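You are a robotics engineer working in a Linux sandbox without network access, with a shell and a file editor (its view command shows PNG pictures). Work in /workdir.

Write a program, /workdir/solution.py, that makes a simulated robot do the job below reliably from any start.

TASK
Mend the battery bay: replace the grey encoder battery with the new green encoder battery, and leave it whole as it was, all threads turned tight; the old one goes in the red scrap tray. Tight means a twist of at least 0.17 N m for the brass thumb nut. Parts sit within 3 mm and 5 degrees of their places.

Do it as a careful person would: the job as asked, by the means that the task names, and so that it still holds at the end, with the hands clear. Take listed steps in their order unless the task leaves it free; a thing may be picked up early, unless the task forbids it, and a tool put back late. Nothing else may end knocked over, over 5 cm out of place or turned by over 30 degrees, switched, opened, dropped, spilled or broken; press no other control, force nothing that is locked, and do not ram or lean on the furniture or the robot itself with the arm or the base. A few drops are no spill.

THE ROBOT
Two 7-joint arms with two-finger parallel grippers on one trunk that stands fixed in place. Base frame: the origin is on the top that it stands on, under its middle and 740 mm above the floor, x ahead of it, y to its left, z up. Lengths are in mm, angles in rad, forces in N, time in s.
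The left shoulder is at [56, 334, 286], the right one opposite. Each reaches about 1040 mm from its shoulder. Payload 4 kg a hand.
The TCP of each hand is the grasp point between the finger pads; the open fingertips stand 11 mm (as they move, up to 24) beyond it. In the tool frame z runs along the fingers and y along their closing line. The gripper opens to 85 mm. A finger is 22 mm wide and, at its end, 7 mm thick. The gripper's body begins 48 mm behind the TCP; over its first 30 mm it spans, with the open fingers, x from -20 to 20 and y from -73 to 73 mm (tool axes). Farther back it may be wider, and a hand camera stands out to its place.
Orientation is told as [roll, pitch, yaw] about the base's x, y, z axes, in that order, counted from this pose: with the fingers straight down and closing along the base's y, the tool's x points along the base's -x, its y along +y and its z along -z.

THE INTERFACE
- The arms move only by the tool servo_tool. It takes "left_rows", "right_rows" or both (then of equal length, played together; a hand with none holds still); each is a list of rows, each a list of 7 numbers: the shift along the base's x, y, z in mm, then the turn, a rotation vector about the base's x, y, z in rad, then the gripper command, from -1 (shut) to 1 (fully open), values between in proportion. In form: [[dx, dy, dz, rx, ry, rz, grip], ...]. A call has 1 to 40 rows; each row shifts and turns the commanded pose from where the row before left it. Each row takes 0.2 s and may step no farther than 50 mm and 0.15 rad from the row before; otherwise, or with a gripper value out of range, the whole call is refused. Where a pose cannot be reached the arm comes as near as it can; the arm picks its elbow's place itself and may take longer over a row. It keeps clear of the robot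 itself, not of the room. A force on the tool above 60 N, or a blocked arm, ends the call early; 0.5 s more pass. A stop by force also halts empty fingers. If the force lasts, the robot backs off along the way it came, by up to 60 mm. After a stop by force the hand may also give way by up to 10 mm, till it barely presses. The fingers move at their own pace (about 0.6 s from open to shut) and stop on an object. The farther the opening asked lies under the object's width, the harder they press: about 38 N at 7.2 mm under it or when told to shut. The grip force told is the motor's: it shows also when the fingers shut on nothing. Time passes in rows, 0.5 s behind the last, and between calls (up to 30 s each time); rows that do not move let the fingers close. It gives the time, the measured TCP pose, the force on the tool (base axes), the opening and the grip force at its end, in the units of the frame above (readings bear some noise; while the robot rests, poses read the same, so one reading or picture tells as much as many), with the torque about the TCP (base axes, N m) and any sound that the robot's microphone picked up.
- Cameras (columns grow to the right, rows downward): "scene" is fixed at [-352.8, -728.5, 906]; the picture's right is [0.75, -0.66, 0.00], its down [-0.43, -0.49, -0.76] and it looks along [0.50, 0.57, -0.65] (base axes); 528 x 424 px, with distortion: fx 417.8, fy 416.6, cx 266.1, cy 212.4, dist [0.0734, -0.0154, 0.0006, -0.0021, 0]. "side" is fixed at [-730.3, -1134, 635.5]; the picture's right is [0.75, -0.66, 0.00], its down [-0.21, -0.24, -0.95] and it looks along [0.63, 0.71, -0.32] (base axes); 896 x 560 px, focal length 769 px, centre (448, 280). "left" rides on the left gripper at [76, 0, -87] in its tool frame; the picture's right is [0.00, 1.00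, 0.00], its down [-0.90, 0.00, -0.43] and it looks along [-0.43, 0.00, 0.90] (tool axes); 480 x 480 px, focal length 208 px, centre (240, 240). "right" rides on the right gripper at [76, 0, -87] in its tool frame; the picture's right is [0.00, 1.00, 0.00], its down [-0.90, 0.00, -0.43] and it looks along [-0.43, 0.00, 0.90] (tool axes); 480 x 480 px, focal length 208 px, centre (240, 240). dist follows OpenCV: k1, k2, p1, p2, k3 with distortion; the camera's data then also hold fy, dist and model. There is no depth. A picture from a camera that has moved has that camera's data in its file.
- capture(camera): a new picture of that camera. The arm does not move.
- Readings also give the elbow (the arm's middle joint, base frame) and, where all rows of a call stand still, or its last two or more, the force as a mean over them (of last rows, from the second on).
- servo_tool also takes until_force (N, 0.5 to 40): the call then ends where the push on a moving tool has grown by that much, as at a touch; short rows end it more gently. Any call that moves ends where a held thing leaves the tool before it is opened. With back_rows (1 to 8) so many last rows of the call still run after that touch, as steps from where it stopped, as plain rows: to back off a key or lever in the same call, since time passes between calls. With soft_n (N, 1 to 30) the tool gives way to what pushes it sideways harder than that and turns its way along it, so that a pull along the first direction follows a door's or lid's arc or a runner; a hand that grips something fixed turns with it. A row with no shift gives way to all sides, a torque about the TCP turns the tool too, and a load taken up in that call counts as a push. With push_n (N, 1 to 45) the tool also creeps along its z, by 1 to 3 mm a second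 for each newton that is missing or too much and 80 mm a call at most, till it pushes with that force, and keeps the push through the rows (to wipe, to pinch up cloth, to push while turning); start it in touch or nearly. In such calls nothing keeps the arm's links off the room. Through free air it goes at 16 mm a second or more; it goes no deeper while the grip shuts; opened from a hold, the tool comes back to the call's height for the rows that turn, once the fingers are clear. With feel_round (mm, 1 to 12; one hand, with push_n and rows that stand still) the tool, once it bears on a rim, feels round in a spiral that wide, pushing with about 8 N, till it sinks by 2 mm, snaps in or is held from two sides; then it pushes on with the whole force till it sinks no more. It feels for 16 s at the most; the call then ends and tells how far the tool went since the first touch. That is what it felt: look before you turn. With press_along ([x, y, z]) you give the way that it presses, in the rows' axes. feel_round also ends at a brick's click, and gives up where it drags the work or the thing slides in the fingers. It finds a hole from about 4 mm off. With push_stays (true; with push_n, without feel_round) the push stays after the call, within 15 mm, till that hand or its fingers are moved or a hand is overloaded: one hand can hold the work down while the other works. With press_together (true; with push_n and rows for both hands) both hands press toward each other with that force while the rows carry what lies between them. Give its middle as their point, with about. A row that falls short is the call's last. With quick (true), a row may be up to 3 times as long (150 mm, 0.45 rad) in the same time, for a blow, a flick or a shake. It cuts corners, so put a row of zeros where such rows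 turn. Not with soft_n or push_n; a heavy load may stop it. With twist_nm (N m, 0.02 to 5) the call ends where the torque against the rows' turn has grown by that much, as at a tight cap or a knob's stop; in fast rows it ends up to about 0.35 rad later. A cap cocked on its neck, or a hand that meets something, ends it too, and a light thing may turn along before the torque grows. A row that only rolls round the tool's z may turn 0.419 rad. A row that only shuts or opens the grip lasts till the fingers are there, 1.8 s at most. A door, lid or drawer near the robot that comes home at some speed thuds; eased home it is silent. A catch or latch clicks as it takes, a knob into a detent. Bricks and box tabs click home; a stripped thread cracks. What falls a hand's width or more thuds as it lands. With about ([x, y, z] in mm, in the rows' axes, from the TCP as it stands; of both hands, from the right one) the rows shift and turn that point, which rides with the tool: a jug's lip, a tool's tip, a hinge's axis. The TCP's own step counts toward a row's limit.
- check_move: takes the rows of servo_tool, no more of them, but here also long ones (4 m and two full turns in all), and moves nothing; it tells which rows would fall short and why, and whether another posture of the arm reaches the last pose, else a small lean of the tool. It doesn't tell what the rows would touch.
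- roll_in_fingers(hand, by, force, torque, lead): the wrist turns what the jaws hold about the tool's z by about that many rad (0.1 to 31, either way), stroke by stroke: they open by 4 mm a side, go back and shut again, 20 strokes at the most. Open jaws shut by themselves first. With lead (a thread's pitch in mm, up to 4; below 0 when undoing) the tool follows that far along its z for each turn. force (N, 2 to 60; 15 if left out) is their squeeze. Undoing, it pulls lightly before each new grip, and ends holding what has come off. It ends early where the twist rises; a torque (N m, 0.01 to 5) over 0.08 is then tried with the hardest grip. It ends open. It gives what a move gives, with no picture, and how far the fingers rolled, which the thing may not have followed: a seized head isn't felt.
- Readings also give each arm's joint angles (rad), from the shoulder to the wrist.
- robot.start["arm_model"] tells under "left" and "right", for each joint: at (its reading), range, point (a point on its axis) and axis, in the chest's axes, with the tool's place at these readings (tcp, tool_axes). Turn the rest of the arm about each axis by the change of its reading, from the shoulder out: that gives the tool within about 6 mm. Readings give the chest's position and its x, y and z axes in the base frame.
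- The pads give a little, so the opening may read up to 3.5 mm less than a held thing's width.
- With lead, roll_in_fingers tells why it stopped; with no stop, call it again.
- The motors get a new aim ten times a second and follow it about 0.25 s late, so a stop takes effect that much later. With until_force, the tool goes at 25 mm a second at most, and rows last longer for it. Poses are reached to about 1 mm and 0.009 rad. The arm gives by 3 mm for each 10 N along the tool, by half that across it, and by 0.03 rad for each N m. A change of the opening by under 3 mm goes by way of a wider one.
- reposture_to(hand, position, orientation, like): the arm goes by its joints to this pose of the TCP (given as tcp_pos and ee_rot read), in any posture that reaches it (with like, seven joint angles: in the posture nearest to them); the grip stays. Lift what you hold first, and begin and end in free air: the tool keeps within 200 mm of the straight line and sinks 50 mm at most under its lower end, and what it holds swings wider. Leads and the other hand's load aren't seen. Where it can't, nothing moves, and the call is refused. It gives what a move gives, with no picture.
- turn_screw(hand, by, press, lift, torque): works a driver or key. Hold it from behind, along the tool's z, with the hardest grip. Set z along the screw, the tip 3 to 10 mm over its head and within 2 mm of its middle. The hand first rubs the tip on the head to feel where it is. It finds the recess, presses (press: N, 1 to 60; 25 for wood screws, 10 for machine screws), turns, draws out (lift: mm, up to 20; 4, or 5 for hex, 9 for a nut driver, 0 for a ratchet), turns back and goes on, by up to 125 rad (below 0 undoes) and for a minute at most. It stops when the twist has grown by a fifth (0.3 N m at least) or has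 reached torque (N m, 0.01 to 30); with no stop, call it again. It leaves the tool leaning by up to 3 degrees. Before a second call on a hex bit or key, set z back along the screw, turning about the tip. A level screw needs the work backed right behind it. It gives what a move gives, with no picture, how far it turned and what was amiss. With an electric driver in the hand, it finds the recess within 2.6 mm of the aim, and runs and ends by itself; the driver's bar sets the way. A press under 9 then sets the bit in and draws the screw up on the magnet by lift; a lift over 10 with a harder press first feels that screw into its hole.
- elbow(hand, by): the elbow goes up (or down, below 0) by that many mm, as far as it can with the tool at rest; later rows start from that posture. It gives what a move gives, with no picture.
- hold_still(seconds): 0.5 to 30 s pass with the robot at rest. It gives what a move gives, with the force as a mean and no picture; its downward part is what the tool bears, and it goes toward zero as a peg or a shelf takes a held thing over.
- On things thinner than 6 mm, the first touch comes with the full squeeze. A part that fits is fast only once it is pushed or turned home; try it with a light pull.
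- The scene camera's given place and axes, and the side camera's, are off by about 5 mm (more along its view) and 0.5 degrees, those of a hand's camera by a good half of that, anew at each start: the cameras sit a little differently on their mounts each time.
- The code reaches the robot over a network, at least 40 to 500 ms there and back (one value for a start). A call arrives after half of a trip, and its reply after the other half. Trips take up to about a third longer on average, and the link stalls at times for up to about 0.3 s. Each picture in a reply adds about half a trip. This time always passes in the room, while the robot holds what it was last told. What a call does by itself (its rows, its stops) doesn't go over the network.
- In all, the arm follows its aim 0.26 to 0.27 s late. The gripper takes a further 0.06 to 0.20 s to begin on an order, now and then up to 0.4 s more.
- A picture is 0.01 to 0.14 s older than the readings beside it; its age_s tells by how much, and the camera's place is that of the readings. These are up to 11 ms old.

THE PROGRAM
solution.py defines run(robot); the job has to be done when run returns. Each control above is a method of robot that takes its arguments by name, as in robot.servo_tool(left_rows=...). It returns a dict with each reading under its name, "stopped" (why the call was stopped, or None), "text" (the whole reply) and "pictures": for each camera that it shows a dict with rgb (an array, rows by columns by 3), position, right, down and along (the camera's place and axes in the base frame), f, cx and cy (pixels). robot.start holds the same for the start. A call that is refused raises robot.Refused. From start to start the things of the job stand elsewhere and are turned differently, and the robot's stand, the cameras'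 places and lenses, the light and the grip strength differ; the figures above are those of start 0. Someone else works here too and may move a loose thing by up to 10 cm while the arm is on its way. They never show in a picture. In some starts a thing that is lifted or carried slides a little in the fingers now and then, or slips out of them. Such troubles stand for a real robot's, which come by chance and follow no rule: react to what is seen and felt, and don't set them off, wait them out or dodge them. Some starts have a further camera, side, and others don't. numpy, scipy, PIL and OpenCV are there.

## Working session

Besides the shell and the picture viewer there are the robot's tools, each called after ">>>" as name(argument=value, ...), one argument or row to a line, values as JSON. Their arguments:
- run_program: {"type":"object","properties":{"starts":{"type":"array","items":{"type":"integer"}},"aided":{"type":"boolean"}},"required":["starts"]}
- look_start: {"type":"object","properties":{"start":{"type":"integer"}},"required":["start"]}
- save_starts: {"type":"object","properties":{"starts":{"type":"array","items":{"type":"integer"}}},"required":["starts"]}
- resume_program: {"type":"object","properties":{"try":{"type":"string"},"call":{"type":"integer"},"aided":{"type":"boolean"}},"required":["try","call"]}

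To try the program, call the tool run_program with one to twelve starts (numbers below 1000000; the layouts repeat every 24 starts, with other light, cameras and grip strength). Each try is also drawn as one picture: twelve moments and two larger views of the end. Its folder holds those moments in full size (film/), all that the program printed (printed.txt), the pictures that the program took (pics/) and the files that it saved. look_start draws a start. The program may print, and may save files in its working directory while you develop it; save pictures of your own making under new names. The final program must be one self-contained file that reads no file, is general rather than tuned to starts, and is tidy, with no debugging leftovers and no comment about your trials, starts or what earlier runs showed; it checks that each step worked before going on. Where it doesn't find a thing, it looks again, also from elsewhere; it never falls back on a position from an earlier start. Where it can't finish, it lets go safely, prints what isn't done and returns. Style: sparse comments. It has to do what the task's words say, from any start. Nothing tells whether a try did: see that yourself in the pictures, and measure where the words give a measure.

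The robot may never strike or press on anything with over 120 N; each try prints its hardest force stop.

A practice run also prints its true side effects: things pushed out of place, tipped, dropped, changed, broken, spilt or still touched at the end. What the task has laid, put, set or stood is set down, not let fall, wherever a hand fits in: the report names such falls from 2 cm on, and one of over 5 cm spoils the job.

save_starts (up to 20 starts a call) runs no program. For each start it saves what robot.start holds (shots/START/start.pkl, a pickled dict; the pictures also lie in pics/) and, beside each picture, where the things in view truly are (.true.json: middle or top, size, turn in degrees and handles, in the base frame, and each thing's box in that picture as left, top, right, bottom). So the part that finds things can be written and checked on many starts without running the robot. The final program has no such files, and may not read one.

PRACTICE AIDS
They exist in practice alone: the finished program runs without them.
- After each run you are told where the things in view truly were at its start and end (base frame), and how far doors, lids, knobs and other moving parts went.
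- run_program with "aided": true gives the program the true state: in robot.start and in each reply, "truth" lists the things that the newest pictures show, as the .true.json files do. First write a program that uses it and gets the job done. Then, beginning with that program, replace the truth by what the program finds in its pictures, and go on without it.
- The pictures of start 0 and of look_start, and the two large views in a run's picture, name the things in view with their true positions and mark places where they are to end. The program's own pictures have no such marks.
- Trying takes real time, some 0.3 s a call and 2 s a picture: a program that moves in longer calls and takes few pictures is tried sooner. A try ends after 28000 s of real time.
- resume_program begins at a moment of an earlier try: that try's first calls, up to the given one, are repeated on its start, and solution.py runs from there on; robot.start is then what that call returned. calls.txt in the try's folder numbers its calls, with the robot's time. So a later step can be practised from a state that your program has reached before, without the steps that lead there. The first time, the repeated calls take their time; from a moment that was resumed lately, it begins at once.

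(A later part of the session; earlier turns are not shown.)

View /workdir/dev/chk85.png

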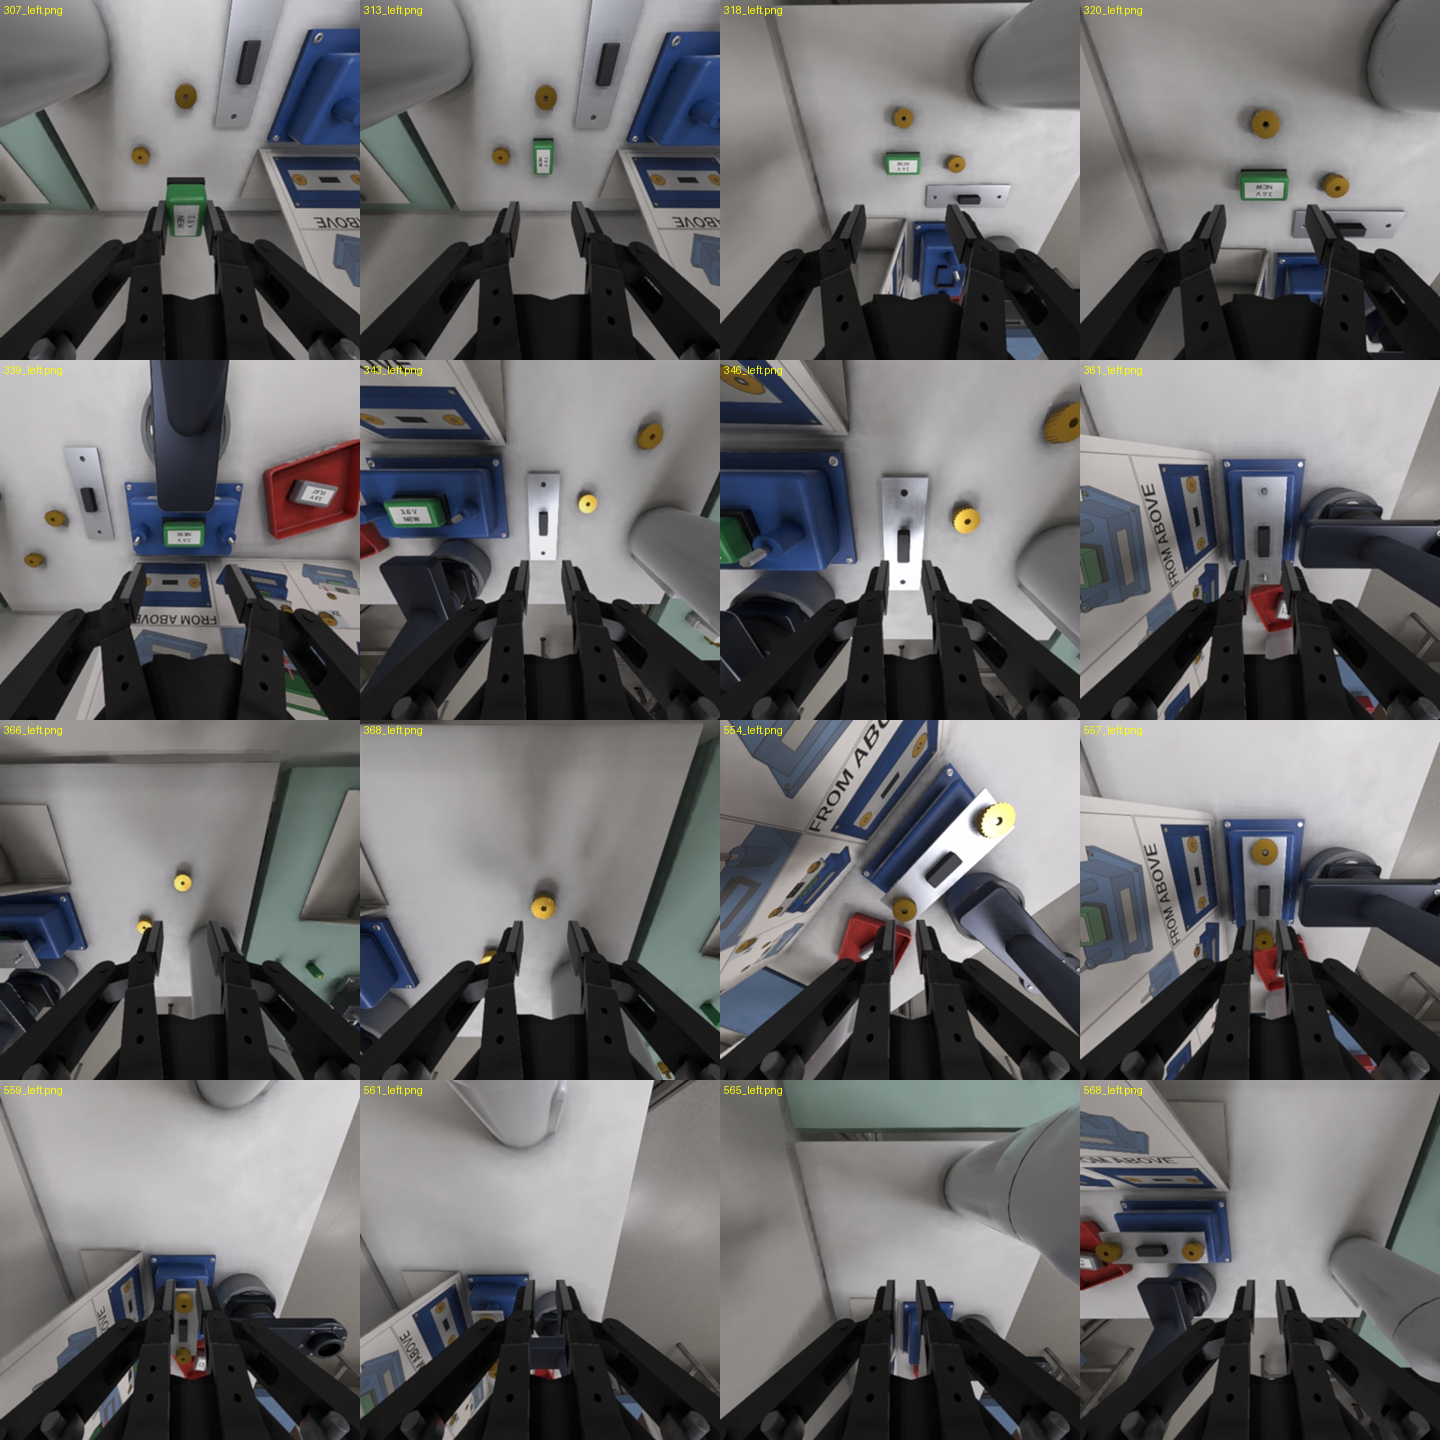

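```bash
cd /workdir; sed -n 1,520p solution.py
```

```text
"""Mend the battery bay: swap the encoder battery, refit the cover and tighten both thumb nuts.

Lengths are in mm and angles in degrees unless named otherwise; poses are 4 x 4 matrices.
"""
import itertools
from contextlib import suppress
from copy import copy
from typing import NamedTuple

import cv2
import numpy as np
from numpy.linalg import inv, norm
from scipy.ndimage import map_coordinates
from scipy.optimize import least_squares, minimize
from scipy.spatial.transform import Rotation

TIGHT_NM = 0.34
PITCH = 1.0
STUD_SPACING = 112.0
FINGER_WIDTH = 22.0
TRAVEL_Z = 152.0
BENCH_MIDDLE, BENCH_REACH, BAY_TO_WALL = 105.0, 335.0, 233.0
DOWN = np.diag([-1.0, 1.0, -1.0, 1.0])


class Setback(Exception):
    """A step went wrong in a way that another try may mend; the penalty counts against the pose aimed at."""
    penalty = 6


class OutOfReach(Setback):
    penalty = 50


class Failure(Exception):
    """The job cannot be finished."""


# ---------------------------------------------------------------- geometry

def frame(place=(0, 0, 0), yaw=0.0, pitch=0.0, roll=0.0):
    pose = np.eye(4)
    pose[:3, :3] = Rotation.from_euler("xyz", [roll, pitch, yaw], degrees=True).as_matrix()
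    pose[:3, 3] = place
    return pose


def upright(place, yaw):
    return frame(place, yaw) @ DOWN


def shifted(pose, by):
    return frame(by) @ pose


def raised(pose, by):
    return shifted(pose, (0, 0, by))


def at_height(pose, z):
    return raised(pose, z - pose[2, 3])


def backed(hand, by):
    return hand @ frame((0, 0, -by))


def hinged(y, z, roll):
    """A turn about a line along x."""
    return frame((0, y, z), roll=roll) @ frame((0, -y, -z))


def hovering(hand):
    """The hand drawn back and up to the height at which it travels."""
    return shifted(hand, max(0.0, TRAVEL_Z - hand[2, 3]) * np.r_[-0.7 * hand[:2, 2], 1])


def apply(pose, points):
    """The points under a pose, or under each of a stack of poses."""
    moved = np.asarray(points, float) @ np.swapaxes(pose[..., :3, :3], -1, -2)
    return moved + (pose[:3, 3] if pose.ndim == 2 else pose[:, None, :3, 3])


def wrap(angle):
    return (angle + 180) % 360 - 180


def heading(pose):
    return np.degrees(np.arctan2(-pose[..., 0, 1], pose[..., 1, 1]))


def lean(hand):
    return np.degrees(np.arccos(np.clip(-hand[..., 2, 2], -1, 1)))


def uppermost(pose):
    """That one of a pose's own six directions which points most nearly upward."""
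    return np.sign(pose[2, :3]) * np.eye(3)[abs(pose[2, :3]).argmax()]


def turn_between(a, b):
    return Rotation.from_matrix(b[:3, :3] @ a[:3, :3].T).as_rotvec()


def distance(a, b):
    return norm(a[:3, 3] - b[:3, 3])


def angle(a, b):
    return np.degrees(norm(turn_between(a, b)))


def between(a, b):
    """Closely spaced poses on the straight way from a to b."""
    share = np.linspace(0, 1, 2 + int(max(distance(a, b) / 12, angle(a, b) / 8)))[:, None]
    poses = np.tile(np.eye(4), (len(share), 1, 1))
    poses[:, :3, :3] = Rotation.from_rotvec(share * turn_between(a, b)).as_matrix() @ a[:3, :3]
    poses[:, :3, 3] = a[:3, 3] + share * (b[:3, 3] - a[:3, 3])
    return poses


def ring(radius, z, count=32):
    a = np.arange(count) * 2 * np.pi / count
    return np.c_[radius * np.cos(a), radius * np.sin(a), np.full(count, float(z))]


def slab(length, width, low, high, radius=0.0):
    return np.vstack([ring(radius, z, 12 if radius else 1) + [x * (length / 2 - radius), y * (width / 2 - radius), 0]
                      for x in (-1, 1) for y in (-1, 1) for z in (low, high)])


def rectangle_edges(length, width, z, spacing=3.0):
    """Rows of point and direction along a level rectangle."""
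    xs = np.linspace(2 - length / 2, length / 2 - 2, int(length / spacing))
    ys = np.linspace(2 - width / 2, width / 2 - 2, int(width / spacing * 1.5))
    return np.array([[x, s * width / 2, z, 1, 0, 0] for s in (-1, 1) for x in xs]
                    + [[s * length / 2, y, z, 0, 1, 0] for s in (-1, 1) for y in ys])


def circle_edges(x, z, radius):
    unit = ring(1, 0, 24)
    return np.c_[unit * radius + [x, 0, z], -unit[:, 1], unit[:, 0], unit[:, 2]]


def slid(pose, x, y, yaw, z=0, pitch=0, roll=0):
    """The pose shifted along the base's axes and turned about its own place."""
    return frame(pose[:3, 3] + [x, y, z], yaw, pitch, roll) @ shifted(pose, -pose[:3, 3])


def level_poses(place, span, step, yaws):
    shifts = np.arange(-span, span + 0.1, step)
    offsets = np.array([(x, y, 0) for x in shifts for y in shifts])
    poses = np.repeat([frame(place, yaw) for yaw in yaws], len(offsets), 0)
    poses[:, :3, 3] += np.tile(offsets, (len(yaws), 1))
    return poses


def tilted_poses(pitches, rolls):
    return np.array([frame((0, 0, 0), *turns) for turns in itertools.product(range(0, 360, 3), pitches, rolls)])


def on_bench(places):
    return (places[..., 0] > -110) & (places[..., 0] < 400) & (abs(places[..., 1]) < 400)


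def outside(*excesses):
    return np.sqrt(sum(np.maximum(excess, 0) ** 2 for excess in excesses)) + np.minimum(np.max(excesses, 0), 0)


def box_gap(points, pose, half):
    offset = points - pose[:3, 3]
    return outside(*(abs(offset @ pose[:3, i]) - half[i] for i in range(3)))


def rod_gap(points, a, b, radius):
    length, offset = norm(np.subtract(b, a)), points - np.add(a, b) / 2
    along = offset @ np.subtract(b, a) / length
    return outside(np.sqrt(abs(offset ** 2 @ np.ones(3) - along ** 2)) - radius, abs(along) - length / 2)


def fingertip(opening):
    """How far the fingertips stand beyond the TCP."""
    return np.sqrt(57.15 ** 2 - (opening / 2 - 5.3) ** 2) - 33.0


def hand_balls(opening):
    """The hand as rows of x, y, z and radius in the tool frame."""
    y, tip = opening / 2, fingertip(opening)
    finger = [(7.5, y + 3.5, tip - 3.5, 3.7), (0, y + 3.5, tip - 3.5, 3.7), (6, y + 5, tip - 13, 5),
              (5, y + 6, tip - 24, 6.5), (4, y + 10, tip - 39, 10), (5, y + 18, tip - 57, 15),
              (8, 52 + y / 4, y / 2.5 - 88, 12), (0, 20, -70, 22)]
    balls = [(a * x, b * y, z, r) for x, y, z, r in finger for a in (-1, 1) for b in (-1, 1)]
    balls += [(0, 0, z, 39) for z in range(-100, -280, -30)] + [(0, 0, -310, 56), (74, 0, -104, 23)]
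    return np.array(balls + [(52, y, -150, 18) for y in (-32, 0, 32)])


# ---------------------------------------------------------------- the things

BLACK, WHITE, STEEL, BENCH = (0.33, 0.33, 0.33), (1.15, 1.15, 1.15), (0.75, 0.76, 0.79), (0.9, 0.9, 0.9)
GREY, GREEN, BRASS = (0.64, 0.65, 0.68), (0.34, 0.68, 0.42), (0.8, 0.6, 0.2)
RED, BLUE, DULL_BRASS = (0.75, 0.24, 0.22), (0.22, 0.32, 0.6), (0.45, 0.34, 0.12)
UPRIGHT, ON_SIDE, ON_END, UPSIDE_DOWN = frame(), frame(roll=90), frame(pitch=90), frame(roll=180)


class Floor(NamedTuple):
    place: np.ndarray
    colour: tuple


class Grasp(NamedTuple):
    """The hand in the frame of the thing held.

    The tip takes the thing from how it lies to how it is held; press names a side that must first be pressed down.
    """
    hand: np.ndarray
    width: float
    cost: float
    edgewise: bool = False
    tip: np.ndarray = UPRIGHT
    press: int = 0

    @property
    def opening(self):
        return self.width + (50 if self.edgewise else 13)

    def at(self, pose):
        return pose @ self.tip @ self.hand


class Targets(NamedTuple):
    poses: np.ndarray
    costs: np.ndarray
    lean: float
    taken_again: bool = False
    cramped: bool = False


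class Thing:
    """A loose thing. Its origin is the middle of the block that the fingers take it by.

    The outline is that of its part with the given hue. Its parts are convex and stacked along its z.
    Each attitude comes with the turn after which it looks the same again. Others can lie on its deck.
    The grain is the step in which it is sought. Its layings are sets of ways to lay it down, each way with
    a cost and the best set first; from a tipped one it settles on its base.
    """
    half = None
    hue = None
    outline = None
    parts = None
    attitudes = None
    deck = None
    symmetry = 180
    grain = 2.0
    grip_depth = 19.0
    plain_turn = 90
    closing_axes = [frame(yaw=yaw) for yaw in range(0, 360, 90)]
    layings = [[(UPRIGHT, 0)],
               [(frame(roll=tip), 0) for tip in (-30, 30)] + [(frame(pitch=tip), 0) for tip in (-30, 30)],
               [(frame(roll=tip), abs(tip) / 4) for tip in (-105, -90, 90, 105)],
               [(frame(pitch=tip), abs(tip) / 2) for tip in (-105, -90, 90, 105)],
               [(UPSIDE_DOWN, 0)]]

    def __init__(self, name):
        self.name = name
        self.last_pose = UPRIGHT
        self.located = False
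        self.seated = False
        self.fallen = False
        self.views = []

    @property
    def pose(self):
        return self.last_pose if self.located else None

    @pose.setter
    def pose(self, pose):
        self.located = pose is not None
        if self.located:
            self.last_pose = pose

    def lose(self):
        self.pose, self.seated, self.fallen, self.views = None, False, True, []

    def boxes(self):
        return [(np.eye(4), self.half)]

    def corners(self):
        """Points spread over the thing's outside."""
        return np.vstack([apply(pose, list(itertools.product(*[np.linspace(-h, h, 2 + int(h / 12)) for h in half])))
                          for pose, half in self.boxes()])

    def resting(self, pose, floor=0.0):
        return raised(pose, floor - apply(pose, self.corners())[:, 2].min())

    def like(self, pose, other):
        """Of the poses in which the thing looks the same, the one nearest to another."""
        return min((pose @ frame(yaw=yaw) for yaw in range(0, 360, self.symmetry)), key=lambda same: angle(same, other))

    def width(self, axis):
        return 2 * norm(self.half * axis)

    def spin(self, grasp):
        """A turn that changes nothing about the thing but lines it up with a grasp."""
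        return UPRIGHT

    def plain_grasp(self, side):
        """The upright grasp with which the arm of that side best seats the thing."""
        hand = backed(upright((0, 0, 0), 90 + self.plain_turn * side), self.grip_depth)
        return Grasp(hand, self.width(hand[:3, 1]), 0)

    def grasps(self, pose, cramped=False):
        """Ways to take the thing at a pose, with the hand in its frame; if cramped, also skewed and off centre."""
        axes, up = [turn for turn in self.closing_axes if abs((pose @ turn)[2, 1]) < 0.7], uppermost(pose)
        pitches = (0,) if self.seated else (0, 15, -15, 30, -30, 45, -45)
        skews, offsets = ((0, 22, -22), (0, 0.2, -0.2, 0.37, -0.37)) if cramped else ((0,), (0,))
        for turn, pitch, skew, offset in itertools.product(axes, pitches, skews, offsets):
            width, slope = self.width(turn[:3, 1]), np.degrees(np.arcsin((pose @ turn)[2, 1]))
            hand = inv(pose) @ frame(pose[:3, 3], heading(pose @ turn), 0, slope) @ frame(yaw=skew, pitch=pitch) @ DOWN
            hand = hand @ frame((offset * self.width(hand[:3, 0]), 0, -self.grip_depth))
            corners = apply(hand, [(side * FINGER_WIDTH / 2, 0, fingertip(width)) for side in (-1, 1)])
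            sunk = max(2 - self.half[2] - (corners @ up).min(), 0)
            away = up if up[2] else hand[:3, 2] / min(hand[:3, 2] @ up, -0.1)
            if sunk < 6.5:
                yield Grasp(shifted(hand, sunk * away), width,
                            (abs(pitch) + abs(skew) + abs(slope)) / 6 + width / 10 + 10 * abs(offset))


class Nut(Thing):
    half = np.array([12.0, 12.0, 8.0])
    hue = "brass"
    symmetry = 2
    grain = 1.0
    parts = [(ring(3, -8.1), DULL_BRASS), (np.vstack([ring(7.5, -8), ring(7.5, -3)]), BRASS),
             (np.vstack([ring(12.5, -3), ring(12.5, 7), ring(11.5, 8)]), BRASS), (ring(3, 8.1), DULL_BRASS)]
    attitudes = [(UPRIGHT, 2), (ON_SIDE, 360), (UPSIDE_DOWN, 2)]
    outline = np.vstack([ring(12.9, -5), ring(12.9, 6.3), ring(11.3, 8)])
    closing_axes = [frame(yaw=yaw) for yaw in range(0, 360, 30)] + [ON_SIDE, inv(ON_SIDE)]
    entry = 18.0

    def __init__(self, name, side):
        super().__init__(name)
        self.seat = frame((side * STUD_SPACING / 2, 0, 90))
        self.rise = 0.0

    def corners(self):
        return np.vstack([ring(7.5, -8, 8), ring(12.5, -3, 8), ring(12.5, 8, 8)])

    def spin(self, grasp):
        return frame(yaw=90 - heading(grasp.hand)) if abs(grasp.hand[2, 1]) < 0.5 else UPRIGHT


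class Battery(Thing):
    half = np.array([26.0, 15.0, 12.5])
    outline = np.vstack([slab(52.4, 30.4, -3.3, 8.3, 4.5), slab(49.8, 27.8, 8.3, 11.3, 3.2),
                         slab(43.8, 21.8, 11.3, 12.7)])
    shell = np.vstack([slab(46, 24, -6, 12.5), slab(50, 28, -5, 11.6, 2), slab(52, 30, -3, 9.5, 3)])
    attitudes = [(UPRIGHT, 180), (ON_SIDE, 360), (ON_END, 360), (UPSIDE_DOWN, 180)]
    grip_depth = 22.0
    plain_turn = 0
    closing_axes = Thing.closing_axes + [ON_SIDE, inv(ON_SIDE)]
    seat = frame((0, 0, 62.5))
    entry = 12.0

    def __init__(self, name, colour, hue=None):
        super().__init__(name)
        self.hue = hue
        self.parts = [(slab(52, 30, -12.5, -6), BLACK), (self.shell, colour), (slab(40, 19, 12.5, 12.6), WHITE)]


class Cover(Thing):
    half = np.array([17.0, 7.0, 7.0])
    edges = np.vstack([rectangle_edges(140, 46, -7, 4.0), circle_edges(-STUD_SPACING / 2, -7, 3.6),
                       circle_edges(STUD_SPACING / 2, -7, 3.6)])
    about_handle = tilted_poses((0, 20, -20), (0, 30, 60))
    about_hole = tilted_poses((0,), range(140, 221, 20)) @ frame((STUD_SPACING / 2, 0, 12))
    deck = (-9.5, (70.0, 23.0, 2.5), STEEL)
    layings = [[(UPRIGHT, 0)],
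               [(hinged(-23 * side, -12, tip * side), tip / 2) for tip in (55, 68) for side in (-1, 1)],
               [(UPSIDE_DOWN, 0)]]
    seat = frame((0, 0, 89))
    entry = 22.0

    def boxes(self):
        return super().boxes() + [(frame((0, 0, -9.5)), np.array([70.0, 23.0, 2.5]))]

    def grasps(self, pose, cramped=False):
        """Across the handle, if cramped also along it; by the plate where the handle does not face upward."""
        ways = super().grasps(pose, cramped) if uppermost(pose)[2] > 0 else self.plate_grasps(pose)
        return [grasp for grasp in ways if lean(grasp.at(pose)) < 52 and (cramped or abs(grasp.hand[0, 1]) < 0.5)]

    def raised_side(self, pose):
        return int(np.clip(np.round(pose[2, 1] / 0.6), -1, 1))

    def settled(self, pose):
        """The nearest attitude in which it rests; overturned, it lies level on the handle or rocked to one side."""
        turns = (180, -41 * self.raised_side(pose)) if pose[2, 2] < 0 else ()
        return frame(pose[:3, 3], heading(pose), *turns)

    def plate_grasps(self, pose):
        """Across the overturned plate when it lies level, or by a long edge when that one is raised."""
        now = self.raised_side(pose)
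        for side, x, yaw in itertools.product((0, now) if now else (-1, 0, 1), (0, 30, -30), (0, 180)):
            press, rocked = now - side, inv(hinged(-7 * now, 7, -41 * now)) @ hinged(-7 * side, 7, -41 * side)
            if not side:
                yield Grasp(frame((x, 0, -24), yaw), 46, abs(x) / 5, False, rocked, press)
            for rise, depth in ((0, 8), (12, 11), (24, 14)) if side else ():
                hand = frame((x, side * (23 - depth + fingertip(5)), -9.5), roll=90 * side) @ frame(yaw=yaw)
                yield Grasp(hand, 5, abs(x) / 5, True, rocked @ hinged(-23 * side, -7, -rise * side), press)


class Tray(Thing):
    half = np.array([60.0, 55.0, 12.5])
    hue = "red"
    outline = slab(121, 111, -10.5, 11, 10)
    deck = (-10.5, (60.0, 55.0, 2.0), RED)

    def boxes(self):
        walls = [(frame((s * 57.5, 0, 0)), np.array([2.5, 55, 12.5])) for s in (-1, 1)]
        walls += [(frame((0, s * 52.5, 0)), np.array([60, 2.5, 12.5])) for s in (-1, 1)]
        return walls


class Leaflet:
    """The leaning card behind the bay; its frame has x into the card and z up its slope."""
    slope = 15.0
    half = np.array([40.0, 230.0, 140.0])

    def __init__(self, x, y, yaw):
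        self.foot = frame((x, 0, 0), yaw) @ frame((0, y, 0), pitch=self.slope)
        self.pose = self.foot @ frame((self.half[0], 0, self.half[2]))

    def hides(self, eye, point):
        a, b = apply(inv(self.foot), [eye, point])
        if a[0] * b[0] >= 0:
            return False
        hit = a + (b - a) * a[0] / (a[0] - b[0])
        return abs(hit[1]) < self.half[1] - 15 and hit[2] < 2 * self.half[2]


# ---------------------------------------------------------------- seeing

HUES = {"brass": (46, 22, 0.2), "green": (130, 36, 0.13), "red": (2, 16, 0.3), "blue": (222, 22, 0.3)}
BEARINGS = ring(1, 0, 36)[:, :2]
OUTLINE_INSET_PX = 0.6
FAIR, GOOD = 0.42, 0.75


class Match(NamedTuple):
    score: float
    agreement: float
    pose: np.ndarray


NO_MATCH = Match(0.0, 0.0, None)


def best_match(matches):
    return max([NO_MATCH, *matches], key=lambda match: match.score)


def extent(pixels):
    """How far a shape reaches toward each bearing in the picture."""
    return (pixels @ BEARINGS.T).max(0)


def sample(image, pixels):
    return map_coordinates(image, [pixels[..., 1], pixels[..., 0]], order=1)


def matted(rgb, glare):
    """A picture with the glare on brass toned down."""
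    red, green, blue = np.split(rgb, 3, axis=2)
    return np.where(glare | ((red > 0.8) & (green > blue + 0.25)), np.float32(BRASS) * red ** 0.3, rgb)


class View:
    """A white-balanced picture with its camera; mount corrects the camera's given place and axes."""

    def __init__(self, picture, mount):
        self.focal, self.centre = picture["f"], np.array([picture["cx"], picture["cy"]])
        self.given_eye = np.array(picture["position"], float)
        self.given_axes = np.array([picture["right"], picture["down"], picture["along"]], float)
        self.remount(mount)
        rgb = picture["rgb"].astype(np.float32)
        some = rgb[::4, ::4].reshape(-1, 3)
        low, high = np.percentile(some.min(1), [70, 94])
        white = np.maximum(np.median(some[(some.min(1) >= low) & (some.min(1) <= high)], 0), 1)
        self.rgb = np.minimum(rgb / white, 250 / white.max())
        self.grey = self.rgb.mean(2)
        self.matt = matted(self.rgb, rgb.max(2, keepdims=True) > np.clip(232, 1.1 * white.max(), 1.4 * white.max()))
        fine = cv2.resize(cv2.GaussianBlur(self.rgb, (0, 0), 0.7), None, fx=2, fy=2)
        self.hsv = cv2.split(cv2.cvtColor(fine, cv2.COLOR_RGB2HSV))

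    def remount(self, mount):
        self.eye = self.given_eye + mount[:3] @ self.given_axes
        self.axes = Rotation.from_rotvec(mount[3:], degrees=True).as_matrix() @ self.given_axes

    def project(self, points):
        q = (np.asarray(points) - self.eye) @ self.axes.T
        return q[..., :2] / np.maximum(q[..., 2:], 1) * self.focal + self.centre

    def level_point(self, pixel, z):
        ray = np.append((pixel - self.centre) / self.focal, 1) @ self.axes
        return self.eye + ray * (z - self.eye[2]) / min(ray[2], -1e-3)

    def size_of(self, blob, place):
        return np.ptp(blob, axis=0).max() * ((place - self.eye) @ self.axes[2]) / self.focal

    def mask(self, colour):
        """Where the colour is, at twice the picture's size, cut at half its local strength."""
        hue, saturation, value = self.hsv
        if colour == "black":
            around = cv2.morphologyEx(value, cv2.MORPH_CLOSE, np.ones((71, 71), np.uint8))
            found = (value < 0.55 * around) & (saturation * value < 0.07)
        else:
            middle, spread, least = HUES[colour]
            chroma = saturation * value * (abs(wrap(hue - middle)) < spread)
            peak = cv2.dilate(chroma, np.ones((7, 7), np.uint8))
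            found = (chroma > 0.45 * peak) & (saturation > least) & (chroma > 0.07)
        return cv2.morphologyEx(found.astype(np.uint8), cv2.MORPH_OPEN, np.ones((3, 3), np.uint8))
```

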